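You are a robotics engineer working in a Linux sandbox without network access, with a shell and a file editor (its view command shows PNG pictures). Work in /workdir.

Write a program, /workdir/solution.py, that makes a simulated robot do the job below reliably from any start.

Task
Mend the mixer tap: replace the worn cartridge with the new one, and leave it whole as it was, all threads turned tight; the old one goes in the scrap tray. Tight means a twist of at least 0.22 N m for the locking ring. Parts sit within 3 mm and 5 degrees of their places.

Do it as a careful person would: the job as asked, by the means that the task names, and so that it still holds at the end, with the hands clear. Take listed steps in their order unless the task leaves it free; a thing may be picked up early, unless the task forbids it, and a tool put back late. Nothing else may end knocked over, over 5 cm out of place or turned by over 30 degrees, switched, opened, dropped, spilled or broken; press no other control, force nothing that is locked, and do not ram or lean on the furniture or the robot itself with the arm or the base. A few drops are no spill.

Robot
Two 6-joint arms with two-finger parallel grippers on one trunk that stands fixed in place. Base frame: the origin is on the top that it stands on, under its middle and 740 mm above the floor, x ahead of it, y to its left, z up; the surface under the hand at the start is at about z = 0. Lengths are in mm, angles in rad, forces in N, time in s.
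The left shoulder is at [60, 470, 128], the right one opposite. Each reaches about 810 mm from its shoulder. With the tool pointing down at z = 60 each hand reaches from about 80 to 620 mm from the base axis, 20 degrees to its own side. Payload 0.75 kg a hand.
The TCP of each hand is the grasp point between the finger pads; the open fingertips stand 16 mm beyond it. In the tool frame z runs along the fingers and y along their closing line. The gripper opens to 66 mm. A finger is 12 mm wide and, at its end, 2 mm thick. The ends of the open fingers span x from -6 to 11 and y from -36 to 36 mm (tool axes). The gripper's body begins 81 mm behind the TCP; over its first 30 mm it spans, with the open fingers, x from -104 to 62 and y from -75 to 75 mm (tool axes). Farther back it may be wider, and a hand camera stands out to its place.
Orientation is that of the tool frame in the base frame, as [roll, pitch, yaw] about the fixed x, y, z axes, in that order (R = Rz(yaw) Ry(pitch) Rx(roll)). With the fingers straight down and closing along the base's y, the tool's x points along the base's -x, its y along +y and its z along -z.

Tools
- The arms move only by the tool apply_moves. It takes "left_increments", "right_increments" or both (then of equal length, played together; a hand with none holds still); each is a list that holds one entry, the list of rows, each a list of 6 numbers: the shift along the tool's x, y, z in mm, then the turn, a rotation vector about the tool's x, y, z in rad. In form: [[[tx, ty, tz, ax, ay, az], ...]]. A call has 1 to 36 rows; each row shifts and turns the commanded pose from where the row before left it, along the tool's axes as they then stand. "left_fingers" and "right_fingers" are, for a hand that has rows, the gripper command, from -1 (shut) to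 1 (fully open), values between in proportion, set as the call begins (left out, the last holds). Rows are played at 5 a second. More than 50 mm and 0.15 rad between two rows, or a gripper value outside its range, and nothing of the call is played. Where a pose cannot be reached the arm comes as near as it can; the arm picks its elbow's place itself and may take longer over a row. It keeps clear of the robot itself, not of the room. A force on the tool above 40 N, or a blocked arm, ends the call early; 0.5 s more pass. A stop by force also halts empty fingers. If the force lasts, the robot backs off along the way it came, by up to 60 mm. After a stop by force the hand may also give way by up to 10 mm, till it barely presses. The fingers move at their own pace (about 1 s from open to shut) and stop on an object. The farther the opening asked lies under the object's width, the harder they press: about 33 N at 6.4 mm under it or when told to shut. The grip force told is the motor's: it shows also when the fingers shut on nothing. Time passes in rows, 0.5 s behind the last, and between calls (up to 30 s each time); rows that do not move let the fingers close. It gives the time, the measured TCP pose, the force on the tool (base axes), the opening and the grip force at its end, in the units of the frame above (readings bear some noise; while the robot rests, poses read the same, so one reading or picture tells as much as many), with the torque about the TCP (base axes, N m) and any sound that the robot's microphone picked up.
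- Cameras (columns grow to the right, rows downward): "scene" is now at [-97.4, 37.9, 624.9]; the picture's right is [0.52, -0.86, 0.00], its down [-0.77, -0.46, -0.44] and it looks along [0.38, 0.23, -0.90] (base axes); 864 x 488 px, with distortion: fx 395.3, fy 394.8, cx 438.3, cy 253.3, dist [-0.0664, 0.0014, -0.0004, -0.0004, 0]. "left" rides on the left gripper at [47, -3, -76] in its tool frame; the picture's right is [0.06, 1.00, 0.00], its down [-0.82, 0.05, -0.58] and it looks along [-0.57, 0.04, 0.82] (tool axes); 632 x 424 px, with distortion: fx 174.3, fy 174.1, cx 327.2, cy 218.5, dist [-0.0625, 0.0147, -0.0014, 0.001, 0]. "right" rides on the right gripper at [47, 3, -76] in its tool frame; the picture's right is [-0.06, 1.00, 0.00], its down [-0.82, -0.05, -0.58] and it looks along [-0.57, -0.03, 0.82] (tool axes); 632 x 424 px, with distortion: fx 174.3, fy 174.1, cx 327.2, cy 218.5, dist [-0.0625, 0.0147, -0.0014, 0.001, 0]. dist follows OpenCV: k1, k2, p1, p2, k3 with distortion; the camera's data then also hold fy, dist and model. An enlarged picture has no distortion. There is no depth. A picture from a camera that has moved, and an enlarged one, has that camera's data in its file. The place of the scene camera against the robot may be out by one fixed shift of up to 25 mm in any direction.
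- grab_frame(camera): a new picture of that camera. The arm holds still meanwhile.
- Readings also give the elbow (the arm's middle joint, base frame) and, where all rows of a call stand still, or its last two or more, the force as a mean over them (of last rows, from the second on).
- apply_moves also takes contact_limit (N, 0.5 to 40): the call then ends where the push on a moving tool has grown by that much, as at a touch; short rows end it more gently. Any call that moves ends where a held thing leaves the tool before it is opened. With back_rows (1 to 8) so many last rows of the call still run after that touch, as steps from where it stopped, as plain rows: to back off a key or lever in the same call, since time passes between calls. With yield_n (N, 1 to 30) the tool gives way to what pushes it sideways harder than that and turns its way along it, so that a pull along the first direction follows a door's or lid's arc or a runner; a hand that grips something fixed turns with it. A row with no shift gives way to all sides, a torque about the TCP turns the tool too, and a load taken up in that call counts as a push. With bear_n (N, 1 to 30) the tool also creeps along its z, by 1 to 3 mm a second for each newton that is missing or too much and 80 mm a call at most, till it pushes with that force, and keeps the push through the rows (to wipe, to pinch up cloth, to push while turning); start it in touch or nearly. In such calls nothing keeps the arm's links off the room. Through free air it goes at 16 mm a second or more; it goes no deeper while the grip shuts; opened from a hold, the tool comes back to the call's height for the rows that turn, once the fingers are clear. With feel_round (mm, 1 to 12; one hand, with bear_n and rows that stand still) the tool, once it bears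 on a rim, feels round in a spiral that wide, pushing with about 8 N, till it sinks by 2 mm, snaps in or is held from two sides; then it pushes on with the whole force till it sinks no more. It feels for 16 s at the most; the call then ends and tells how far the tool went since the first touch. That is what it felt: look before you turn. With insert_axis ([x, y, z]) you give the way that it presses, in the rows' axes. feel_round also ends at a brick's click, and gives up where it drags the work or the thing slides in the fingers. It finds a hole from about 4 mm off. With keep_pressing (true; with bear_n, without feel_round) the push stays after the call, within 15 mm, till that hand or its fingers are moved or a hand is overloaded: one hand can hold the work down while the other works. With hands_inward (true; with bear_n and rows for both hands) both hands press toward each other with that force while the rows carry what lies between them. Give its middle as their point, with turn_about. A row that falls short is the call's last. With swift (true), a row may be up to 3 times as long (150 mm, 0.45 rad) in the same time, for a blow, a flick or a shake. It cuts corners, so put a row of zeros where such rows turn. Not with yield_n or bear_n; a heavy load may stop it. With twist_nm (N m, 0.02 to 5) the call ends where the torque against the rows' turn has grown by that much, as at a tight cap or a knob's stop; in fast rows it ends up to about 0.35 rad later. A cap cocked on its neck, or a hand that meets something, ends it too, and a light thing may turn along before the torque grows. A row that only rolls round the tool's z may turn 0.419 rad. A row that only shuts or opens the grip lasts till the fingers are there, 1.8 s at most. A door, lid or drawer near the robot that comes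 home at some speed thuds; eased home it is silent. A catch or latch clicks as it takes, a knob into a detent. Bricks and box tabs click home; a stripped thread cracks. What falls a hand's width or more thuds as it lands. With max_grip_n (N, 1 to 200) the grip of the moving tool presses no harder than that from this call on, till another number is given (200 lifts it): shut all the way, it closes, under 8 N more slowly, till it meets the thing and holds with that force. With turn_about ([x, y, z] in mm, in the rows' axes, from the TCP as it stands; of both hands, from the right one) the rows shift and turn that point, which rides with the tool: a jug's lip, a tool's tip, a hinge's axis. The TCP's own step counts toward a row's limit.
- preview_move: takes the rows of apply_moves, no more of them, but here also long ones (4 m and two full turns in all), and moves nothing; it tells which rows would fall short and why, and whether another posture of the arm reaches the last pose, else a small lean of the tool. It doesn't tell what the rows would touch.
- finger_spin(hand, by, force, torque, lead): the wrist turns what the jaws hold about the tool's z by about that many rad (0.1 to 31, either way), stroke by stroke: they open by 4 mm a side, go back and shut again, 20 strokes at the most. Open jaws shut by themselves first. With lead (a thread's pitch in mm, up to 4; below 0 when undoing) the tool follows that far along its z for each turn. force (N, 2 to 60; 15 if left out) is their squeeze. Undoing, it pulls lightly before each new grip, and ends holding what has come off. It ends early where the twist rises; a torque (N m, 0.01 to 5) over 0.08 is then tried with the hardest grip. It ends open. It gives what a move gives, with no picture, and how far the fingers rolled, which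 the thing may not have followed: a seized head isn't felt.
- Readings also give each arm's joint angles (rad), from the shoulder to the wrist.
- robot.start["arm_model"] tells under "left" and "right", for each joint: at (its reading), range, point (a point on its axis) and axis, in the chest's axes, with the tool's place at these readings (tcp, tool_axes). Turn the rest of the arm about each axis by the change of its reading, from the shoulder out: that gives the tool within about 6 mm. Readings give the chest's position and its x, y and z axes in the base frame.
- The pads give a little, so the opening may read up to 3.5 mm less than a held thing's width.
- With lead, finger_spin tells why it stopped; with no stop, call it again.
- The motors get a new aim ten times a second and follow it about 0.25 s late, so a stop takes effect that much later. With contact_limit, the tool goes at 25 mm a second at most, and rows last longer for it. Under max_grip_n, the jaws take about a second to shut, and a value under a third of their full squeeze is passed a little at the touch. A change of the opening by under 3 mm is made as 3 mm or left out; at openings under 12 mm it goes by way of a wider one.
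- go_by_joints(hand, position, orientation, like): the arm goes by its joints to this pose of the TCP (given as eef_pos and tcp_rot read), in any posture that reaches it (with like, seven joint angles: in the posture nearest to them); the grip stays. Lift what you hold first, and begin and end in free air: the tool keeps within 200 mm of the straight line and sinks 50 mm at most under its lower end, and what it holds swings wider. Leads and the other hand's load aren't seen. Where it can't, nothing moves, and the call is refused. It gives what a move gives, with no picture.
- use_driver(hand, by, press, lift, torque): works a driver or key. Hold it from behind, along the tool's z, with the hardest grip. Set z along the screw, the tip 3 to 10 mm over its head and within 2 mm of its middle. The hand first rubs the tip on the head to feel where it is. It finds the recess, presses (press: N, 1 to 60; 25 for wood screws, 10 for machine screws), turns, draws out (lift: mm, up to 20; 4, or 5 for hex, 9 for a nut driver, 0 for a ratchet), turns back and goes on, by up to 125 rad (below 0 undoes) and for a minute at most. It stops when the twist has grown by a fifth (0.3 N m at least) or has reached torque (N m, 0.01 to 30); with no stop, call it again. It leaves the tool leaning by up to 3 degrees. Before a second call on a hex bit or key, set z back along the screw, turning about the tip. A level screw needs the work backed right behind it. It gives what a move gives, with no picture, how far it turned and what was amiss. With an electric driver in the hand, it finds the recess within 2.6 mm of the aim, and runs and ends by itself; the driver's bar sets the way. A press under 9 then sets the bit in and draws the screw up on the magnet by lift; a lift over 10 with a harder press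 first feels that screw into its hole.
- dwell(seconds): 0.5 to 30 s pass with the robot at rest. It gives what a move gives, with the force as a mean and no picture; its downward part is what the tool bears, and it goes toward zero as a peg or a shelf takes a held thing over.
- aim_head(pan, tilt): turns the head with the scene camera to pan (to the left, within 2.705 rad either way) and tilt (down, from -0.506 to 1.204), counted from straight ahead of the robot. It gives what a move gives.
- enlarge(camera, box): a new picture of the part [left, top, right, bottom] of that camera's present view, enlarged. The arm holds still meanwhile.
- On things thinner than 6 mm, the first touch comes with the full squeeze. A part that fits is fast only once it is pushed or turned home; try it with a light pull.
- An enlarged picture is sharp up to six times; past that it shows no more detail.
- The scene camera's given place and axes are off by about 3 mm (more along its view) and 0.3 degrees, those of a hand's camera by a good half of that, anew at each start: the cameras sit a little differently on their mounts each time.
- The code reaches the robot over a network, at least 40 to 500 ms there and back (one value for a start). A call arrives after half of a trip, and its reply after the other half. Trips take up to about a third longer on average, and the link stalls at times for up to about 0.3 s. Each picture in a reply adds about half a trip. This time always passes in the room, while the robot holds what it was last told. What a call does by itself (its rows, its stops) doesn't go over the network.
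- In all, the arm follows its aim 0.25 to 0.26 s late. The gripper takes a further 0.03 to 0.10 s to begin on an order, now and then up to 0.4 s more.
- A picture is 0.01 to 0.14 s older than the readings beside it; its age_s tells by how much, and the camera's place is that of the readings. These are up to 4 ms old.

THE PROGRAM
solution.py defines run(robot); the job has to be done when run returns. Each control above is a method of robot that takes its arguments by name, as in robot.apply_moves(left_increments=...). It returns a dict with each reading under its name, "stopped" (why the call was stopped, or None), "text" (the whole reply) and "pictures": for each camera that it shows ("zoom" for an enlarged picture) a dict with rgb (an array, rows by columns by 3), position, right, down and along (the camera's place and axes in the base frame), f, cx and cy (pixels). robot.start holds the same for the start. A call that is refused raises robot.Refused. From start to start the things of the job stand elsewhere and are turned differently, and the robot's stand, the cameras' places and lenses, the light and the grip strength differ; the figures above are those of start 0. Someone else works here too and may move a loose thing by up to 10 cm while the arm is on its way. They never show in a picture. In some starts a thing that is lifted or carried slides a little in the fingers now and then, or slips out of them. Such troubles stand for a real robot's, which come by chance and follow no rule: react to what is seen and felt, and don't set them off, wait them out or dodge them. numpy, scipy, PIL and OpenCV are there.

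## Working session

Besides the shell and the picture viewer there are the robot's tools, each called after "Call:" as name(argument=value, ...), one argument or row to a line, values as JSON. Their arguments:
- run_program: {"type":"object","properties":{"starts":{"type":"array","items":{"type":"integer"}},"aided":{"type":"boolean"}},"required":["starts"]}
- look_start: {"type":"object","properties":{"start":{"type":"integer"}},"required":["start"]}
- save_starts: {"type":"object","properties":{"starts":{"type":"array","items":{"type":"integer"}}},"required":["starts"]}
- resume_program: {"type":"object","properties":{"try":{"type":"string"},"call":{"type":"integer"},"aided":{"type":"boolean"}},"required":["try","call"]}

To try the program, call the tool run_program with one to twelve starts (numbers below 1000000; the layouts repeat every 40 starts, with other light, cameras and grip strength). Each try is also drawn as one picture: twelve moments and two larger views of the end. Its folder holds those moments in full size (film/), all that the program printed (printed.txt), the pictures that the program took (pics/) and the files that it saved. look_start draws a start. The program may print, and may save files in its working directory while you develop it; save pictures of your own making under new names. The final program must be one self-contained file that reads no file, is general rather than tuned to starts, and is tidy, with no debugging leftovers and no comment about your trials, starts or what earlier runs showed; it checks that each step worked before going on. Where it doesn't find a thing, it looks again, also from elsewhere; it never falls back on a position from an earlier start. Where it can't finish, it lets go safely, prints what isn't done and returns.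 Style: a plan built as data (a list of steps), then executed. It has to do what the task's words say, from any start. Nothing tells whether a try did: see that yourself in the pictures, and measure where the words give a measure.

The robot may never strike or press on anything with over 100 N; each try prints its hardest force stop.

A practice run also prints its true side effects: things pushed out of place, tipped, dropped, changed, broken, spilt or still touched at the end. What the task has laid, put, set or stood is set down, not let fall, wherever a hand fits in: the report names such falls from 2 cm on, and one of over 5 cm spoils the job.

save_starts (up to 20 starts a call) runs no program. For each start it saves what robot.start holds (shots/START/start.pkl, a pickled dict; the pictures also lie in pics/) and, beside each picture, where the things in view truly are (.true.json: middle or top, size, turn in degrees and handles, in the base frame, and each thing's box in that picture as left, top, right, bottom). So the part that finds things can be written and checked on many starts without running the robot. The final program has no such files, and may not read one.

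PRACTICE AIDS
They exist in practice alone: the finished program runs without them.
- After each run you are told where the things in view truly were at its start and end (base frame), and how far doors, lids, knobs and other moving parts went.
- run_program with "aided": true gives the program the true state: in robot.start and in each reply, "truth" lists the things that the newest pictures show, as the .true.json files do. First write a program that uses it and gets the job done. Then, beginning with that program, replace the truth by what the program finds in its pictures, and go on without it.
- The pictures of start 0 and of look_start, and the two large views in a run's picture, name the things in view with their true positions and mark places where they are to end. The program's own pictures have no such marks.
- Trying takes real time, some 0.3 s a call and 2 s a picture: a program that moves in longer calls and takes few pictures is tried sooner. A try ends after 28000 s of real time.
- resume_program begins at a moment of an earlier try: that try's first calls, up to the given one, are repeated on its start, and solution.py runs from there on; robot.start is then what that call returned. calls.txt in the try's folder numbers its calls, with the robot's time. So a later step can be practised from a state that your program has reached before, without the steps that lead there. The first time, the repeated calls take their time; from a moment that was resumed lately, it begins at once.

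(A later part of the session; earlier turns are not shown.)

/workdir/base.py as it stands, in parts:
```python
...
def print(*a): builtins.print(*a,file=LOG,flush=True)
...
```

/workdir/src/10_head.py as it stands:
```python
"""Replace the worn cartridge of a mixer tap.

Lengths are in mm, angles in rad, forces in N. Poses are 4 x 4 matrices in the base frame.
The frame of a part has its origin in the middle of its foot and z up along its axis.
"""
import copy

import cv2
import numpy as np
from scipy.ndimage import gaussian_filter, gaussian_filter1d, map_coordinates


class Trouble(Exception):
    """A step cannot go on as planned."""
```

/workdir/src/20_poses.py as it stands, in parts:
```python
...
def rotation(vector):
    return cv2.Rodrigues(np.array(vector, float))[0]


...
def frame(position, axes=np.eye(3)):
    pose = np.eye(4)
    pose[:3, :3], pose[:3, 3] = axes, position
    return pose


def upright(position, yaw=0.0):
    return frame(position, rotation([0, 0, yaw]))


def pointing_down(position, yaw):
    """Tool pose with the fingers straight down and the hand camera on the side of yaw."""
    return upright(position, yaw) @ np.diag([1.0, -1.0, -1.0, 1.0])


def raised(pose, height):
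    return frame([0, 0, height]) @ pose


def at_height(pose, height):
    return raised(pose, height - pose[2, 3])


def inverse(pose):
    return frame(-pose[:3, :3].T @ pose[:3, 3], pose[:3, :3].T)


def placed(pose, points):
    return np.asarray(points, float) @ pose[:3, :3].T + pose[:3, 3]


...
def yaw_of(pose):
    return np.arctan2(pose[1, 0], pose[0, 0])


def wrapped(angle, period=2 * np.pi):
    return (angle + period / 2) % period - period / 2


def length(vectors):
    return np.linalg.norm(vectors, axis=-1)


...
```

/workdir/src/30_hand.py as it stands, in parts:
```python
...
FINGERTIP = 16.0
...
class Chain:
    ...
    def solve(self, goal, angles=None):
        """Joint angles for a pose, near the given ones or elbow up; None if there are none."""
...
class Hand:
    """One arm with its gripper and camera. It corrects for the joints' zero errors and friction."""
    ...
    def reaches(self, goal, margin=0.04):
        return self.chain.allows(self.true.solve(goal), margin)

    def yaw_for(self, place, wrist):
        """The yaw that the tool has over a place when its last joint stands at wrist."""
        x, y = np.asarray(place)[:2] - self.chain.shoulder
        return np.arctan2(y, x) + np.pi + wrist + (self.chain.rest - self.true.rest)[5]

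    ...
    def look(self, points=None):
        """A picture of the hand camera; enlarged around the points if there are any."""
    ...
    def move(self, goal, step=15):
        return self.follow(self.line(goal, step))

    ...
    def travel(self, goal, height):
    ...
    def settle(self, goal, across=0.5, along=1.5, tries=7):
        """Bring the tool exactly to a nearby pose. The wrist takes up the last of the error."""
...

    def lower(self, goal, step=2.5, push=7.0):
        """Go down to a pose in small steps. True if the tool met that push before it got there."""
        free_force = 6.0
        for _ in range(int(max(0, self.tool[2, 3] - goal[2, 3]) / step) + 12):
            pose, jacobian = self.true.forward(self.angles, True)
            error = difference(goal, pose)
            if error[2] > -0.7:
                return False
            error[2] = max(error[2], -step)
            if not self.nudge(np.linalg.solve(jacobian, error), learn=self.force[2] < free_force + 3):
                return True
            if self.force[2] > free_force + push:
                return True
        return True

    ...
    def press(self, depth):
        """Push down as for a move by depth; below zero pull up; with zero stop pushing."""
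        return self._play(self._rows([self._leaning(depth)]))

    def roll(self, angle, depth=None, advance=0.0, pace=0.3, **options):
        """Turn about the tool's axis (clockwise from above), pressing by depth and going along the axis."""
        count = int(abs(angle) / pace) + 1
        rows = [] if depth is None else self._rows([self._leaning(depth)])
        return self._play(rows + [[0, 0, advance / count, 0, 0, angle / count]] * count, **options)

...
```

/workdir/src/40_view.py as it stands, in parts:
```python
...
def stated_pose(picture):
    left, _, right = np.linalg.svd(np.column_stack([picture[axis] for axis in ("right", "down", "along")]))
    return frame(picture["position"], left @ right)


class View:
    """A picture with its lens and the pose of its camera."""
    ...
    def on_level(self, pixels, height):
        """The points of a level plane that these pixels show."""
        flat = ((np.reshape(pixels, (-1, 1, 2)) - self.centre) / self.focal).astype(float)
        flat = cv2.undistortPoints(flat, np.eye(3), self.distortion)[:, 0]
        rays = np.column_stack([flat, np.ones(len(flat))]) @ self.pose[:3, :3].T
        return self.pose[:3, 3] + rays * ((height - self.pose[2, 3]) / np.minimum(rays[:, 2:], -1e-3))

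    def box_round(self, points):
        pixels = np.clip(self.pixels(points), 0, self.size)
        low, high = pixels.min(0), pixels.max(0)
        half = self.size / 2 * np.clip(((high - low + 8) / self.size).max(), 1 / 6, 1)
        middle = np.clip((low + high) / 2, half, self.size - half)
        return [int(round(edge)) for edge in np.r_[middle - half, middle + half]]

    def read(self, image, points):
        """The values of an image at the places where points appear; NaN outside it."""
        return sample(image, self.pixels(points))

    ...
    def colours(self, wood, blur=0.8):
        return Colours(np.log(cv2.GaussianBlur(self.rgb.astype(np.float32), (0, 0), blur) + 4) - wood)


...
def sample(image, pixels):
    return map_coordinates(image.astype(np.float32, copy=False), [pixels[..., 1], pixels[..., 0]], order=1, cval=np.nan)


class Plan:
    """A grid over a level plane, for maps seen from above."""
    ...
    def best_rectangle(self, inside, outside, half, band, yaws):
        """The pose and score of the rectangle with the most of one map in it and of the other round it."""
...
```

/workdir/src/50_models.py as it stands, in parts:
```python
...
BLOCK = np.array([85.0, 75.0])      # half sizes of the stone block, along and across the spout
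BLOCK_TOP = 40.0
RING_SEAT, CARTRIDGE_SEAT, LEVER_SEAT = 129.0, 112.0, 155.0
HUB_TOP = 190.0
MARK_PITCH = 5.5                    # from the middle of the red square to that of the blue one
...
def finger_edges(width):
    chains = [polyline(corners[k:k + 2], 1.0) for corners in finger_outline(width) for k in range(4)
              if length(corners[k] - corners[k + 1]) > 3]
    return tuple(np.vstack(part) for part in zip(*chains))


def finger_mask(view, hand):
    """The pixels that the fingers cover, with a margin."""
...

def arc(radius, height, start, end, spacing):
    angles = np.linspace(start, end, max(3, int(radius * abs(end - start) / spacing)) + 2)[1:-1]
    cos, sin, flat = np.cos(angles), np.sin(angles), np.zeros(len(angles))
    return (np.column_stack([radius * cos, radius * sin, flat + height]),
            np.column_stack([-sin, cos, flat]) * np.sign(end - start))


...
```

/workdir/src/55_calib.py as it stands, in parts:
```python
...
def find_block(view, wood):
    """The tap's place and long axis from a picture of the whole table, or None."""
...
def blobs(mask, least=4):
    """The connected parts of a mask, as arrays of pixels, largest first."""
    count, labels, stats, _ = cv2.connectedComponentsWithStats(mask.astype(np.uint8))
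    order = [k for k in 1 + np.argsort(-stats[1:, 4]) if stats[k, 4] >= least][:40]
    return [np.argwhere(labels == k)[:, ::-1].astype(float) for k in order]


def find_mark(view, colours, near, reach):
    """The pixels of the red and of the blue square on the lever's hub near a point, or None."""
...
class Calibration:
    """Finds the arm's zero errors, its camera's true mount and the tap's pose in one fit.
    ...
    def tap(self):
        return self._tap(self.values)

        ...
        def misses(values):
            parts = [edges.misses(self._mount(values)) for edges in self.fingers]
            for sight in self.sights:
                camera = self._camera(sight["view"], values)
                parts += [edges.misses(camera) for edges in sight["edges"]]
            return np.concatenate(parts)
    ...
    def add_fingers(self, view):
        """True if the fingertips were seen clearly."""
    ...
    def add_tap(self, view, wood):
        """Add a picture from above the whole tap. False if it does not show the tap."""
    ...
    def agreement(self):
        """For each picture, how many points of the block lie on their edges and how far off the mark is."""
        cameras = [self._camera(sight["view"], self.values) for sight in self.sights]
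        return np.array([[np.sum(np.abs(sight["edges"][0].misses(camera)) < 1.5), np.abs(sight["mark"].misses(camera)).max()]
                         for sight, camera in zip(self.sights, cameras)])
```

View /workdir/v/a.png

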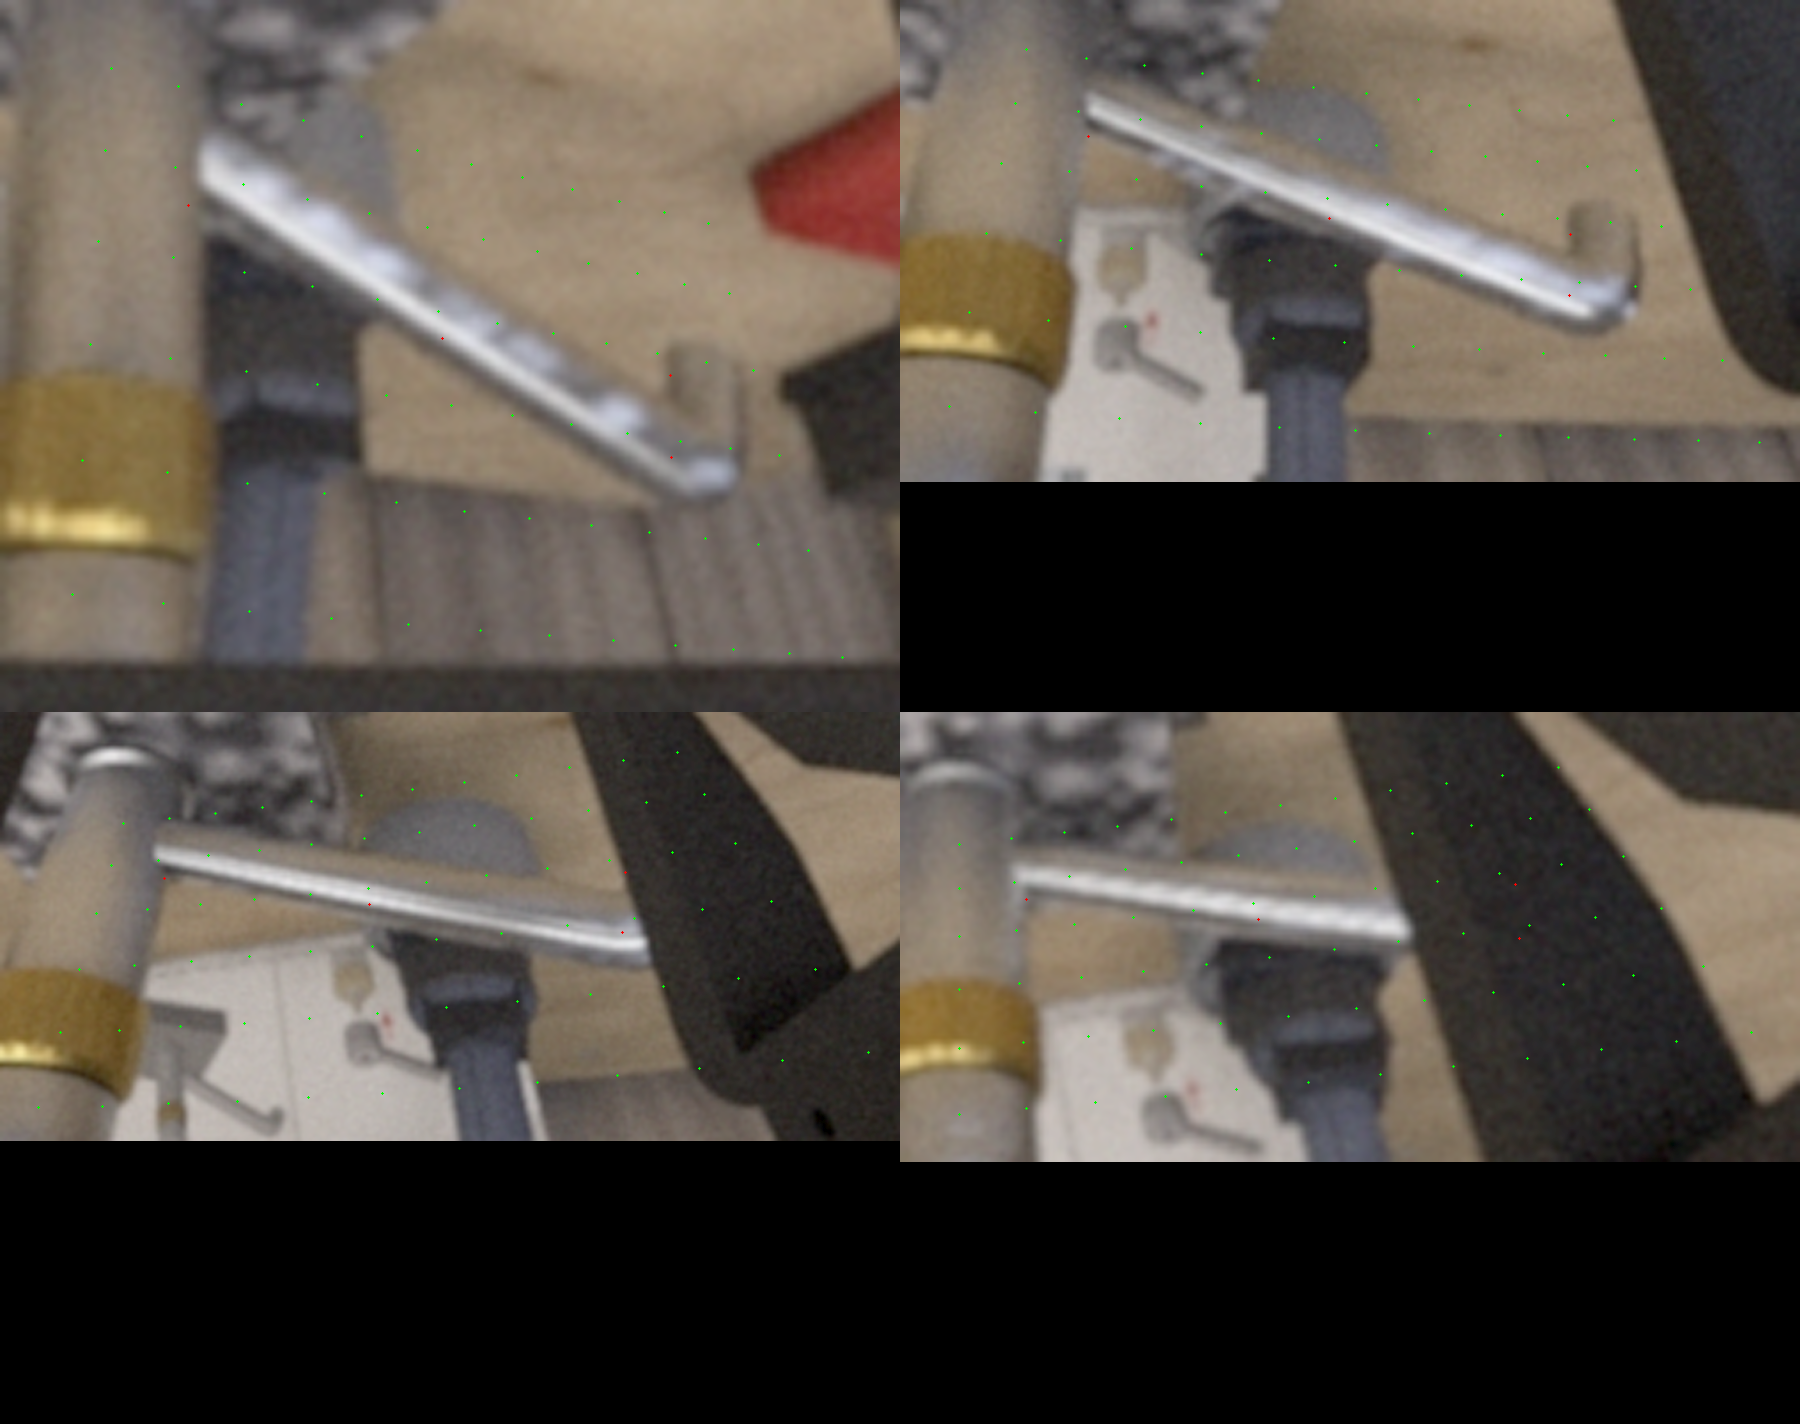

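```bash
cd /workdir && cat > src/60_table.py <<'EOF'
# ---------------------------------------------------------------- keeping clear

def balls(start, end, radius):
    """A rod as a row of balls: x, y, z and radius."""
    centres = np.linspace(start, end, int(length(np.subtract(end, start)) / 8) + 2)
    return np.column_stack([centres, np.full(len(centres), float(radius))])


def balls_at(pose, local):
    return np.column_stack([placed(pose, local[:, :3]), local[:, 3]])


TAP_BALLS = np.vstack([balls([0, 0, 60], [0, 0, 165], 26), balls([0, 0, 75], [192, 0, 124], 12),
                       balls([192, 0, 124], [192, 0, 102], 11)]
                      + [balls([-65, y, 20], [65, y, 20], 26) for y in range(-55, 56, 22)])
POST_BALLS = np.vstack([balls([0, 0, 0], [0, 0, 35], 45), balls([0, 0, 40], [-160, 0, 560], 30)])
TRAY = np.array([70.0, 50.0])       # half sizes
TRAY_FLOOR = 4.0


def clearance(tool, opening, obstacles):
    """The least gap between the obstacles and the hand, on its way along its axis to this pose."""
    x, y, z = placed(inverse(tool), obstacles[:, :3]).T
    back = np.clip(FINGERTIP - z, 0, 97)
    fingers = [np.maximum(-2 - 0.17 * back - x, x - 9 - 0.21 * back), np.abs(y) - opening / 2 - 3 - 0.41 * back, z - FINGERTIP]
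    body = [np.maximum(-104 - x, x - 62), np.abs(y) - 75, z + 81]
    camera = [np.abs(x - 47) - 20, np.abs(y) - 22, z + 58]
    boxes = np.array([fingers, body, camera]).transpose(0, 2, 1)
    return (length(np.maximum(boxes, 0)) + np.minimum(boxes.max(2), 0) - obstacles[:, 3]).min()


def rod_clearance(middle, direction, radius, obstacles):
    """The least gap between the obstacles and a thing that is drawn away in this direction."""
    offsets = obstacles[:, :3] - middle
    return (length(offsets - np.maximum(offsets @ direction, 0)[:, None] * direction) - obstacles[:, 3] - radius).min()


class Table:
    """Where the table top is bare, and how high the unknown things on it may stand."""

    def __init__(self, view, wood, tap):
        colours, self.plan = view.colours(wood), Plan([250, 0], 650, 5, 0)
        specks = np.ones((5, 5), np.uint8)
        bare = cv2.morphologyEx((self.plan.map(view, colours.wood) > 0.5).astype(np.uint8), cv2.MORPH_CLOSE, specks)
        self.bare = cv2.distanceTransform(bare, cv2.DIST_L2, 5) * self.plan.cell
        low = cv2.dilate(self.plan.map(view, colours.red | colours.blue), np.ones((7, 7))) > 0.5
        near_tap = np.all(np.abs(placed(inverse(tap), self.plan.points)[..., :2]) < BLOCK + 30, axis=2)
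        unknown = ((bare == 0) & ~low & ~near_tap).astype(np.uint8)
        height = np.minimum(2.75 * cv2.distanceTransform(unknown, cv2.DIST_L2, 5) * self.plan.cell, 270)
        slopes = (height > 40) & (cv2.erode(height, specks) < 270)
        tops = np.dstack([self.plan.points[..., :2], height, np.full(height.shape, 4.0)])
        self.unknown = tops[::2, ::2][slopes[::2, ::2]]
        self.fixed = np.vstack([self.unknown, POST_BALLS, balls_at(tap, TAP_BALLS)])

    def room(self, places):
        """How far these places are from the nearest spot that is not bare table."""
        return np.nan_to_num(sample(self.bare, (places[..., :2] - self.plan.points[0, 0, :2]) / self.plan.cell))

    def passable(self, start, end):
        """Whether a thing can be carried straight from one place to the other."""
        tall = self.unknown[self.unknown[:, 2] > 140, :2]
        return all(length(tall - place).min(initial=1e3) > 70 for place in np.linspace(start[:2], end[:2], 15))


def find_tray(view, colours, hidden_pixels=None):
    """The pose of the red tray in a picture, or None."""
    seen = np.ones(colours.red.shape) if hidden_pixels is None else 1.0 - hidden_pixels
    best, best_score = None, 0.5
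    for blob in blobs(colours.red * seen, 150)[:3]:
        plan = Plan(np.median(view.on_level(blob[::7], 20), axis=0), 170, 3, 20)
        red = plan.map(view, seen * (colours.red - 0.5))
        pose, score = plan.best_rectangle(red, -0.6 * red, TRAY, 15, np.radians(np.arange(0, 180, 7.5)))
        if score > best_score:
            best, best_score = at_height(pose, TRAY_FLOOR), score
    return best


EOF
cat > src/57_parts.py <<'EOF'
# ---------------------------------------------------------------- the parts

class Part:
    """A part of the tap and how it is held."""

    def __init__(self, name, seat, height, radius, grip, width, opening, pad=0.0, grip_yaws=None, tilts=(0.0,)):
        self.name, self.seat, self.height, self.radius = name, seat, height, radius
        self.grip, self.width, self.opening, self.pad = grip, width, opening, pad
        self.grip_yaws = np.radians(np.arange(0, 360, 15)) if grip_yaws is None else grip_yaws
        self.tilts = tilts
        self.balls = balls([0, 0, radius / 2], [0, 0, max(height - radius, radius / 2)], radius + 2)

    def grip_at(self, pose, yaw, tilt=0.0):
        """The tool's pose for holding the part where it stands; yaw is counted from the part's own."""
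        turned = pointing_down([0, 0, self.grip], yaw) @ frame([0, 0, 0], rotation([0, tilt, 0]))
        return pose @ turned @ frame([-self.pad, 0, 0])


LEVER = Part("lever", 155, 45, 22.5, grip=24, width=43.0, opening=64, grip_yaws=np.pi + np.radians([0, 17, -17, 34, -34]))
LEVER.balls = np.vstack([LEVER.balls, balls([20, 0, 32], [92, 0, 40], 11)])
RING = Part("locking ring", 129, 24, 26, grip=20.5, width=51.5, opening=66)
WORN, NEW = (Part(name, 112, 68, 20.5, grip=68.5, width=8.5, opening=28, pad=3.5, tilts=(0.0, 0.17, -0.17, 0.34, -0.34))
             for name in ("worn cartridge", "new cartridge"))


EOF
python3 - <<'EOF'
# balls() is needed by the parts: move it to the shapes
p='/workdir/src/60_table.py'; s=open(p).read()
a=s.index("def balls("); b=s.index("TAP_BALLS =")
piece=s[a:b]; s=s[:a]+s[b:]; open(p,'w').write(s)
p='/workdir/src/50_models.py'; s=open(p).read()
s=s.replace("RING_SEAT, CARTRIDGE_SEAT, LEVER_SEAT = 129.0, 112.0, 155.0\n","").replace("def arc(",piece+"def arc("); open(p,'w').write(s)
EOF
cat > src/70_job.py <<'EOF'
# ---------------------------------------------------------------- the job

TRAVEL = 232.0                      # height of the tool between places
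PITCH = 2.0                         # of the ring's thread
STROKE = 2.7                        # the last joint turns this far to either side on the ring
HEAD_AIMS = [(0.1, 1.12), (0.6, 1.0), (-0.5, 1.0)]


class Job:
    def __init__(self, robot):
        self.robot = robot
        self.hands = [Hand(robot, side) for side in ("left", "right")]
        self.homes = {hand: hand.tool for hand in self.hands}
        self.hand = self.tap = self.table = self.tray = None
        self.head_error = np.eye(4)
        self.woods = {}
        self.places = {}            # where the loose parts were last seen
        self.turned = 0.0

    # -- looking

    def wood(self, camera):
        if camera not in self.woods:
            self.woods[camera] = View(self.robot.grab_frame(camera=camera)["pictures"][camera], None).wood()
        return self.woods[camera]

    def head_view(self, points=None, whole=None):
        if points is None:
            picture = self.robot.grab_frame(camera="scene")["pictures"]["scene"]
        else:
            picture = self.robot.enlarge(camera="scene", box=whole.box_round(points))["pictures"]["zoom"]
        return View(picture, self.head_error @ stated_pose(picture))

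    def survey(self):
        for pan, tilt in HEAD_AIMS:
            self.robot.aim_head(pan=pan, tilt=tilt)
            self.overview = self.head_view()
            self.woods["scene"] = self.overview.wood()
            self.tap = find_block(self.overview, self.wood("scene"))
            if self.tap is not None:
                break
        else:
            raise Trouble("the tap is not in sight")
        hub = placed(self.tap, [0, 0, HUB_TOP])
        close = self.head_view(around(hub, 70), self.overview)
        mark = find_mark(close, close.colours(self.wood("scene")), hub, 70)
        if mark is not None:
            self.tap = upright([*close.on_level(mark, HUB_TOP).mean(0)[:2], 0])
        tray = find_tray(self.overview, self.overview.colours(self.wood("scene")))
        able = [hand for hand in self.hands if hand.reaches(pointing_down(hub + [0, 0, 30], hand.yaw_for(hub, 0)))]
        if not able:
            raise Trouble("neither arm reaches the tap")
        self.hand = min(able, key=lambda hand: length((self.tap if tray is None else tray)[:2, 3] - hand.chain.shoulder))

    def calibrate(self):
        hand, rough = self.hand, self.tap
        calibration = Calibration(hand)
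        calibration.origin = rough
        for wrist, aside, height in [(0, 0, 255), (-2.1, 20, 236), (0, 20, 236), (2.1, 20, 236), (1, 0, 250), (-1, 10, 250)]:
            middle = calibration.tap[:3, 3]
            yaw = hand.yaw_for(middle, wrist)
            hand.travel(pointing_down(middle + rotation([0, 0, yaw]) @ [-aside / 2, aside, height], yaw), height)
            if not calibration.fingers:
                calibration.add_fingers(hand.look(finger_edges(hand.width)[0]))
            view = hand.look(np.vstack([around(middle + [0, 0, BLOCK_TOP], 105), around(middle + [0, 0, HUB_TOP], 30)]))
            calibration.add_tap(view, self.wood(hand.side))
            agreement = calibration.agreement()
            if len(agreement) >= 4 and np.median(agreement[:, 0]) > 40 and agreement[:, 1].max() < 1:
                break
        else:
            raise Trouble("the pictures of the tap do not agree")
        self.calibration = calibration
        self.tap = calibration.tap
        self.head_error = frame(self.tap[:3, 3] - rough[:3, 3]) @ self.head_error
        self.overview.pose = frame(self.tap[:3, 3] - rough[:3, 3]) @ self.overview.pose
        self.table = Table(self.overview, self.wood("scene"), self.tap)
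        self.tray = find_tray(self.overview, self.overview.colours(self.wood("scene")))

    # -- choosing

    def seat(self, part):
        return raised(self.tap, part.seat)

    def obstacles(self, but):
        loose = [balls_at(pose, part.balls) for part, pose in self.places.items() if part is not but]
        return np.vstack([self.table.fixed, *loose])

    def grips(self, hand, part, pose):
        """The tool poses in which the hand can take a part from the table, the best first."""
        obstacles, found = self.obstacles(part), []
        obstacles = obstacles[length(obstacles[:, :2] - pose[:2, 3]) < 260]
        obstacles = np.vstack([obstacles, [0, 0, -1e3, 0]])
        for tilt in part.tilts:
            for yaw in part.grip_yaws:
                grip = part.grip_at(pose, yaw, tilt)
                gap = min(clearance(grip, part.opening, obstacles), 22,
                          10 + rod_clearance(placed(pose, [0, 0, 2 * part.radius]), -grip[:3, 2], part.radius, obstacles))
                wrist = wrapped(yaw_of(grip) - hand.yaw_for(grip[:2, 3], 0))
                if gap > 0 and abs(wrist) < 2.85:
                    found.append((gap - 25 * abs(tilt) - abs(wrist), grip))
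        found.sort(key=lambda option: -option[0])
        return (grip for _, grip in found if hand.reaches(grip) and hand.reaches(backed(grip, 45)))

    def parking(self, part, hands):
        """Free places on the table that these hands reach, the best first."""
        places = self.table.plan.points[::4, ::4].reshape(-1, 3)
        obstacles = self.obstacles(part)
        room = np.minimum(self.table.room(places), cKDTree(obstacles[:, :2]).query(places[:, :2])[0] - 25)
        if self.tray is not None:
            room = np.minimum(room, length(places - self.tray[:3, 3]) - 85)
        score = np.minimum(room, 95) - 0.1 * length(places - self.tap[:3, 3])
        for hand in hands:
            distance = length(places[:, :2] - hand.chain.shoulder)
            score -= 0.2 * np.maximum(distance - 430, 0) + 1e3 * ((distance < 220) | (distance > 560) | (room < 45))
        return (places[k] for k in np.argsort(-score)[:60] if score[k] > -500 and self.table.passable(places[k], self.tap[:3, 3]))

    def standing(self, hand, part, held, place):
        """The best pose in which the held part can be stood at a place, or None."""
        obstacles, found = self.obstacles(part), []
        for wrist in np.arange(-2.4, 2.5, 0.4):
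            pose = upright(place, hand.yaw_for(place, wrist) - yaw_of(inverse(held)))
            tool, own = pose @ inverse(held), balls_at(pose, part.balls)
            gap = min(clearance(tool, part.opening, obstacles), 40)
            if place[2] == 0:
                gap = min(gap, (self.table.room(own) - own[:, 3]).min(),
                          (cKDTree(obstacles[:, :2]).query(own[:, :2])[0] - own[:, 3] - 25).min())
            if gap > 8 and hand.reaches(tool):
                found.append((gap - 2 * abs(wrist - hand.angles[5]) - abs(wrist), pose))
        return max(found, key=lambda option: option[0])[1] if found else None

    # -- handling

    def close_on(self, hand, part):
        if abs(hand.fingers(0) - part.width) > 3:
            raise Trouble("the fingers missed the %s" % part.name)

    def carry(self, hand, part, goal):
        hand.travel(goal, TRAVEL)
        if abs(hand.width - part.width) > 3:
            raise Trouble("the %s slipped out" % part.name)

    def grip_on_tap(self, part, yaw, rise=0.0):
        """Go down over a part of the tap and shut the fingers on it."""
        hand, grip = self.hand, part.grip_at(raised(self.seat(part), rise), yaw)
        hand.fingers(part.opening)
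        hand.travel(raised(grip, part.height - part.grip + FINGERTIP + 6), TRAVEL)
        hand.settle(at_height(grip, hand.tool[2, 3]), 0.8)
        if hand.lower(grip, 4):
            raise Trouble("the fingers met something at the %s" % part.name)
        hand.settle(grip)
        self.close_on(hand, part)

    def draw_out(self, part, distance):
        """Pull the held part straight up off the tap. Gives its pose in the tool's frame."""
        hand, start = self.hand, self.hand.tool
        held = inverse(start) @ self.seat(part)
        if not hand.move(raised(start, distance), 3) or abs(hand.width - part.width) > 3:
            raise Trouble("the %s does not come off" % part.name)
        return held

    def set_down(self, hand, part, held, pose):
        tool = pose @ inverse(held)
        self.carry(hand, part, raised(tool, 14))
        hand.settle(raised(tool, 12), 1.5, 3)
        if not hand.lower(raised(tool, -10), 2):
            raise Trouble("the %s found nothing to stand on" % part.name)
        hand.press(0)
        self.places[part] = at_height(hand.tool @ held, pose[2, 3])
        self.let_go(hand, part)

    def let_go(self, hand, part):
        hand.fingers(part.opening)
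        hand.move(backed(hand.tool, part.height - part.grip + FINGERTIP + 12), 6)

    def park(self, part, held, hands):
        for place in self.parking(part, hands):
            pose = self.standing(self.hand, part, held, place)
            if pose is not None:
                return self.set_down(self.hand, part, held, pose)
        raise Trouble("there is no room for the %s" % part.name)

    def pick(self, hand, part):
        """Take a part from the table. Gives its pose in the tool's frame."""
        hand.fingers(part.opening)
        grip = next(self.grips(hand, part, self.places[part]), None)
        if grip is None:
            raise Trouble("the %s cannot be reached" % part.name)
        hand.travel(backed(grip, TRAVEL - 30 - grip[2, 3]), TRAVEL)
        pose = self.places[part] = self.sight(hand, part, self.places[part], 140)
        grip = next(self.grips(hand, part, pose))
        relative, gap = inverse(pose) @ grip, part.height - part.grip + FINGERTIP + 14
        hand.travel(backed(grip, hand.tool[2, 3] - grip[2, 3]), 0)
        hand.move(backed(grip, gap))
        pose = self.places[part] = self.sight(hand, part, pose, 15)
        grip = pose @ relative
        hand.settle(backed(grip, gap - 4), 0.8)
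        if hand.lower(grip, 4):
            raise Trouble("the fingers met something at the %s" % part.name)
        hand.settle(grip)
        self.close_on(hand, part)
        held = inverse(hand.tool) @ pose
        held = frame([0, -placed(held, [0, 0, part.grip])[1], 0]) @ held
        hand.move(backed(hand.tool, 8), 3)
        hand.move(backed(hand.tool, 30 if abs(grip[2, 2]) > 0.995 else 110))
        return held

    def yaw_on_tap(self, part, yaws, wrist=0.0):
        """Of these yaws of the tool against the tap, the one that suits the last joint best."""
        neutral = self.hand.yaw_for(self.tap[:2, 3], 0) - yaw_of(self.tap)
        return min(yaws, key=lambda yaw: abs(wrapped(yaw - neutral) - wrist))

    def ring_yaw(self, wrist):
        return self.hand.yaw_for(self.tap[:2, 3], wrist) - yaw_of(self.tap)

    def take_new_hold(self, wrist, rise):
        """Open, swing the last joint round and take hold of the ring again."""
        hand = self.hand
        hand.press(0)
        hand.fingers(RING.opening)
        hand.roll(hand.angles[5] - wrist, pace=0.41)
        hand.settle(RING.grip_at(raised(self.seat(RING), rise), self.ring_yaw(wrist)), 0.7)
        self.close_on(hand, RING)

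    # -- steps

    def remove_lever(self):
        neutral = self.hand.yaw_for(self.tap[:2, 3], 0) - yaw_of(self.tap)
        self.grip_on_tap(LEVER, next(yaw for yaw in LEVER.grip_yaws if abs(wrapped(yaw - neutral)) < 2.8))
        held = self.draw_out(LEVER, 36)
        self.in_hand(self.hand, LEVER, held)
        self.park(LEVER, held, [self.hand])

    def remove_ring(self):
        hand = self.hand
        self.grip_on_tap(RING, self.ring_yaw(-STROKE))
        for _ in range(8):
            for _ in range(3):
                turn = 2 * STROKE / 3
                hand.roll(-turn, -0.8, -PITCH * turn / (2 * np.pi))
                self.turned += turn
            level = hand.tool[2, 3]
            hand.press(-3)
            hand.press(-3)
            if hand.tool[2, 3] > level + 3.5:
                break
            self.take_new_hold(-STROKE, PITCH * self.turned / (2 * np.pi))
        else:
            raise Trouble("the locking ring does not come off")
        held = inverse(RING.grip_at(np.eye(4), 0))
        hand.move(at_height(hand.tool, 210), 4)
        self.in_hand(hand, RING, held)
        self.park(RING, held, [hand])

    def scrap_worn(self):
        hand = self.hand
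        self.grip_on_tap(WORN, self.yaw_on_tap(WORN, [0, np.pi]))
        held = self.draw_out(WORN, 44)
        self.in_hand(hand, WORN, held)
        if not hand.reaches(pointing_down(self.tray[:3, 3] + [0, 0, 100], hand.yaw_for(self.tray[:2, 3], 0))):
            self.park(WORN, held, self.hands)
            self.withdraw(hand)
            hand = next(other for other in self.hands if other is not hand)
            Calibration(hand).add_fingers(hand.look(finger_edges(hand.width)[0]))
            held = self.pick(hand, WORN)
        pose = self.standing(hand, WORN, held, self.tray[:3, 3])
        self.carry(hand, WORN, at_height(pose @ inverse(held), TRAVEL - 10))
        self.tray_seen(hand)
        self.set_down(hand, WORN, held, self.standing(hand, WORN, held, self.tray[:3, 3]))
        if hand is not self.hand:
            self.withdraw(hand)

    def bring_over(self, part, held, yaws, gap):
        """Carry the held part to above its seat. Gives the tool's pose for the seated part."""
        hand = self.hand
        tools = [self.seat(part) @ upright([0, 0, 0], yaw) @ inverse(held) for yaw in yaws]
        tools = [tool for tool in tools if hand.reaches(tool) and hand.reaches(raised(tool, gap))]
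        tool = min(tools, key=lambda tool: abs(hand.true.solve(tool)[5]))
        self.carry(hand, part, raised(tool, gap))
        self.in_hand(hand, part, held)
        hand.settle(raised(tool, gap), 0.4)
        return tool

    def fit_new(self):
        hand = self.hand
        held = self.pick(hand, NEW)
        self.in_hand(hand, NEW, held)
        tool = self.bring_over(NEW, held, [0, np.pi], 40)
        hand.lower(raised(tool, -6), 2, 10)
        if hand.tool[2, 3] > tool[2, 3] + 3:
            raise Trouble("the new cartridge does not go in")
        del self.places[NEW]
        hand.press(0)
        self.let_go(hand, NEW)

    def fit_ring(self):
        hand = self.hand
        held = self.pick(hand, RING)
        self.in_hand(hand, RING, held)
        tool = self.bring_over(RING, held, [self.ring_yaw(STROKE) - yaw_of(inverse(held))], 57)
        hand.lower(tool, 2.5, 6)
        del self.places[RING]
        self.screw_down()
        hand.press(0)
        self.let_go(hand, RING)

    def screw_down(self):
        hand, turned = self.hand, 0.0
        for _ in range(8):
            while hand.angles[5] > -STROKE + 0.1:
                before = hand.angles[5]
                turn = min(0.9, before + STROKE)
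                hand.roll(turn, 1.5, PITCH * turn / (2 * np.pi), pace=0.15)
                turned += before - hand.angles[5]
                if hand.wind_up > 0.12:
                    self.tight()
                    return
            self.take_new_hold(STROKE, max(0.0, 6 - PITCH * turned / (2 * np.pi)))
        raise Trouble("the locking ring does not tighten")

    def fit_lever(self):
        hand = self.hand
        held = self.pick(hand, LEVER)
        self.in_hand(hand, LEVER, held)
        tool = self.bring_over(LEVER, held, [0], 32)
        hand.lower(raised(tool, -8), 2, 22)
        del self.places[LEVER]
        hand.press(0)
        self.let_go(hand, LEVER)

    def withdraw(self, hand=None):
        hand = hand or self.hand
        hand.travel(self.homes[hand], TRAVEL + 10)


EOF
cat > src/80_plan.py <<'EOF'
PLAN = [
    ("find the tap", Job.survey),
    ("measure the arm against the tap", Job.calibrate),
    ("take the lever off", Job.remove_lever),
    ("unscrew the locking ring", Job.remove_ring),
    ("put the worn cartridge in the scrap tray", Job.scrap_worn),
    ("put the new cartridge in", Job.fit_new),
    ("screw the locking ring on", Job.fit_ring),
    ("push the lever on", Job.fit_lever),
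    ("take the hands away", Job.withdraw),
]


def run(robot):
    job = Job(robot)
    for number, (name, step) in enumerate(PLAN):
        try:
            step(job)
        except Trouble as trouble:
            print("Stopped: %s. Not done: %s." % (trouble, ", ".join(name for name, _ in PLAN[number:])))
            return
    print("The tap is mended.")
EOF
python3 - <<'EOF'
p='/workdir/src/20_poses.py'; s=open(p).read()
s=s.replace('''def inverse(pose):''','''def backed(tool, distance):
    """A tool pose drawn back along the fingers."""
    return tool @ frame([0, 0, -distance])


def around(point, reach):
    """Points on a level circle."""
    angles = np.linspace(0, 2 * np.pi, 12, endpoint=False)
    return point + reach * np.column_stack([np.cos(angles), np.sin(angles), 0 * angles])


def inverse(pose):''')
open(p,'w').write(s)
p='/workdir/src/10_head.py'; s=open(p).read()
s=s.replace("map_coordinates\n","map_coordinates\nfrom scipy.spatial import cKDTree\n"); open(p,'w').write(s)
p='/workdir/src/55_calib.py'; s=open(p).read()
s=s.replace('''np.abs(sight["mark"].misses(camera)).max()]
                         for sight, camera in zip(self.sights, cameras)])''','''np.abs(sight["mark"].misses(camera)).max()]
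                         for sight, camera in zip(self.sights, cameras)])''')
open(p,'w').write(s)
p='/workdir/src/30_hand.py'; s=open(p).read()
s=s.replace('''            error[2] = max(error[2], -step)
''','''            slant = goal[:2, 2] / goal[2, 2] if slanting else 0
            error[:2] += slant * (max(error[2], -step) - error[2])
            error[2] = max(error[2], -step)
''').replace('def lower(self, goal, step=2.5, push=7.0):','def lower(self, goal, step=2.5, push=7.0, slanting=False):').replace('Go down to a pose in small steps.','Go down to a pose in small steps, straight or along the fingers.')
open(p,'w').write(s)
p='/workdir/src/70_job.py'; s=open(p).read()
s=s.replace('''gap - 4), 0.8)
        if hand.lower(grip, 4):''','''gap - 4), 0.8)
        if hand.lower(grip, 4, slanting=True):''')
open(p,'w').write(s)
EOF
cat > dev_tail.py <<'EOF'


# ================= development harness (not part of the final program)
import pickle as _pickle, sys as _sys, time as _time, traceback as _tb
np.set_printoptions(precision=2, suppress=True, linewidth=200)
_log = open('log.txt', 'w'); _G = {'n': 0, 'truth': {}, 'clock': 0, 'views': [], 'job': None}
def log(*a): print(*a, file=_log, flush=True)
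def _who(skip=2):
    names = []; f = _sys._getframe(skip)
    while f and f.f_code.co_name not in ('run', '_run', '<module>'):
        names.append(f.f_code.co_name); f = f.f_back
    return '/'.join(n for n in names[::-1] if not n.startswith('_'))
class _Rec:
    def __init__(s, robot):
        s._r = robot; s.start = robot.start; s.Refused = robot.Refused; s.f = open('rec.pkl', 'wb'); s.keep('start', {}, robot.start, '')
    def keep(s, name, kw, r, who):
        d = {k: v for k, v in r.items() if k != 'pictures'}
        d['pictures'] = {c: {k: v for k, v in p.items() if k != 'rgb'} for c, p in r.get('pictures', {}).items()}
        _pickle.dump((name, kw, d, who), s.f); s.f.flush(); _G['clock'] = r.get('clock', _G['clock']); _G['reply'] = r
        if r.get('truth') and name not in ('apply_moves',):
            tr = r['truth']; lists = [tr] if isinstance(tr, list) else [v['things'] if isinstance(v, dict) else v for v in tr.values()]
            for L in lists:
                for t in L:
                    if isinstance(t, dict) and 'centre' in t: _G['truth'][t['name']] = t
    def __getattr__(s, name):
        def call(**kw):
            r = getattr(s._r, name)(**kw); _G['n'] += 1; s.keep(name, kw, r, _who())
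            if name == 'preview_move' and 'every row is in reach' not in r['text']: log('   preview:', r['text'][:300])
            return r
        return call
_play0 = Hand._play
def _play(self, rows, **options):
    ok = _play0(self, rows, **options); t = self.tool; job = _G['job']; p = t[:3, 3]
    if job.tap is not None and length(p[:2] - job.tap[:2, 3]) < 40: p = placed(inverse(job.tap), p)
    text = _G['reply']['text']; sound = [x for x in text.split('\n') if 'sound' in x.lower() or 'hear' in x.lower() or 'click' in x.lower()]
    log('%4d %6.1f %s %-44s p%7.1f%7.1f%7.1f tilt%4.1f q6%5.2f F%5.1f%5.1f%6.1f tw%5.2f wu%4.0f w%5.1f %s %s' % (_G['n'], _G['clock'], self.side[0], _who()[-44:], *p, np.degrees(np.arccos(min(1, -t[2, 2]))), self.angles[5], *self.force, self.twist, self.wind_up * 1000, self.width, self.stopped or '', ' '.join(sound)[:90]))
    return ok
Hand._play = _play
def _keep(view, hand, extra=None):
    job = _G['job']
    _G['views'].append(dict(n=_G['n'], who=_who(3), pose=view.pose, angles=view.angles, tool=hand and hand.tool, width=hand and hand.width, mount=hand and hand.mount, side=hand.side if hand else 'scene', truth=dict(_G['truth']), tap=job.tap, woods=dict(job.woods), places={p.name: v for p, v in job.places.items()}, extra=_G.pop('extra', None)))
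    _pickle.dump(_G['views'], open('views.pkl', 'wb')); log('%4d        picture %s' % (_G['n'], _who(3)))
    return view
_look0 = Hand.look
def _look(self, points=None): return _keep(_look0(self, points), self)
Hand.look = _look
_head0 = Job.head_view
def _head(self, *a): return _keep(_head0(self, *a), None)
Job.head_view = _head
_init0 = Job.__init__
def _init(self, robot): _G['job'] = self; _init0(self, robot)
Job.__init__ = _init
_cal0 = Job.calibrate
def _cal(self):
    try: _cal0(self)
    finally:
        c = _G.get('cal')
        log('CAL dq', np.degrees(c.values[:5]), 'mount', c.values[5:8], np.degrees(c.values[8:11]), 'lift %.1f' % c.values[14], 'tap', c.tap[:2, 3], '%.1f' % np.degrees(yaw_of(c.tap)), 'agree', c.agreement().T.ravel())
Job.calibrate = _cal
_ci0 = Calibration.__init__
def _ci(self, hand): _ci0(self, hand); _G['cal'] = self
Calibration.__init__ = _ci
_run0 = run
def run(robot):
    t = _time.time()
    try: _run0(_Rec(robot))
    except Exception: log(_tb.format_exc()); print(_tb.format_exc()[-600:])
    print('calls', _G['n'], 'clock', _G['clock'], 'real %.0f' % (_time.time() - t))
EOF
cat > dev_truth.py <<'EOF'

# ---- stand-ins that use the truth
def _true_pose(job, name):
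    T = _G['truth']; t = T[name]; S = job.hand.chain.shoulder; c = np.array(_G['tap_true'])
    turn = np.arctan2(*(job.tap[:2, 3] - S)[::-1]) - np.arctan2(*(c - S)[::-1])
    g = upright([*job.tap[:2, 3], 0], turn) @ frame([-c[0], -c[1], 0])
    yaw = np.radians(t['yaw']); p = np.array(t['centre'], float); p[2] = t['foot_top_z'][0]
    if name == 'tap lever': yaw += np.pi; p[:2] -= 38 * np.array([np.cos(yaw), np.sin(yaw)])
    return g @ upright(p, yaw)
def sight(self, hand, part, near, reach):
    if reach > 50: hand.look()
    hand.look(np.vstack([around(near[:3, 3], reach + 30), around(near[:3, 3] + [0, 0, part.height], reach + 15), placed(near, part.balls[:, :3])]))
    name = 'tap lever' if part is LEVER else part.name
    true = _true_pose(self, name); log('SIGHT', part.name, true[:3, 3], 'expected', near[:3, 3], 'yaws', np.degrees([yaw_of(true), yaw_of(near)]))
    if hand is not self.hand: return upright(near[:3, 3] + _other(self, hand, part), yaw_of(true))
    return true if part is NEW else upright(near[:3, 3], yaw_of(near))
def _other(self, hand, part): raise Trouble('relay needs sight')
Job.sight = sight
def in_hand(self, hand, part, held):
    _G['extra'] = held; pose = hand.tool @ held
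    hand.look(np.vstack([around(pose[:3, 3], 36), around(pose[:3, 3] + [0, 0, part.height], 26 if part.width > 20 else 8), placed(pose, part.balls[:, :3])]))
    name = 'tap lever' if part is LEVER else part.name
    if name in _G['truth']:
        true = _true_pose(self, name); log('HELD', part.name, 'true - model', (true - pose)[:3, 3], 'yaw %.1f' % np.degrees(wrapped(yaw_of(true) - yaw_of(pose))), 'tilt', _G['truth'][name]['tilt'])
Job.in_hand = in_hand
def tray_seen(self, hand):
    view = hand.look(); tray = find_tray(view, view.colours(self.wood(hand.side)), finger_mask(view, hand))
    log('TRAY', self.tray[:2, 3], None if tray is None else tray[:2, 3], _true_pose(self, 'scrap tray')[:2, 3])
Job.tray_seen = tray_seen
def tight(self):
    for _ in range(10): self.hand.roll(0.05)
    self.hand.roll(-self.hand.wind_up)
Job.tight = tight
def _cal2(self):
    _G['tap_true'] = _G['truth']['locking ring']['centre'][:2]
    _cal(self); self.places[NEW] = _true_pose(self, 'new cartridge')
PLAN[1] = (PLAN[1][0], _cal2)
def _seatlook(self):
    hand = self.hand
    for wrist, z in ((hand.angles[5], 225), (0, 180)):
        hand.travel(pointing_down([*self.tap[:2, 3], z], hand.yaw_for(self.tap[:2, 3], wrist)), TRAVEL); hand.look(around(placed(self.tap, [0, 0, 140]), 35))
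PLAN.insert(5, ('seat', _seatlook))
def _final(self):
    self.hand.look(around(placed(self.tap, [0, 0, 170]), 60)); log(_G['truth'])
for _k in (9, 8, 7): PLAN.insert(_k, ('look', _final))
EOF
cat > build.sh <<'EOF'
#!/bin/bash
# build.sh [extra files...]: solution.py = src + extras
cd /workdir; cat src/[1-8]*.py "$@" > solution.py; python3 -m py_compile solution.py && rm -rf __pycache__; wc -l solution.py
EOF
chmod +x build.sh; sed -n '/^def truth/,/^def /p' base.py; ./build.sh dev_tail.py dev_truth.py
```

```text
def truth(r):
    return {t['name']:t for t in r.get('truth',[])}
def proj(pic,P):
1329 solution.py
```

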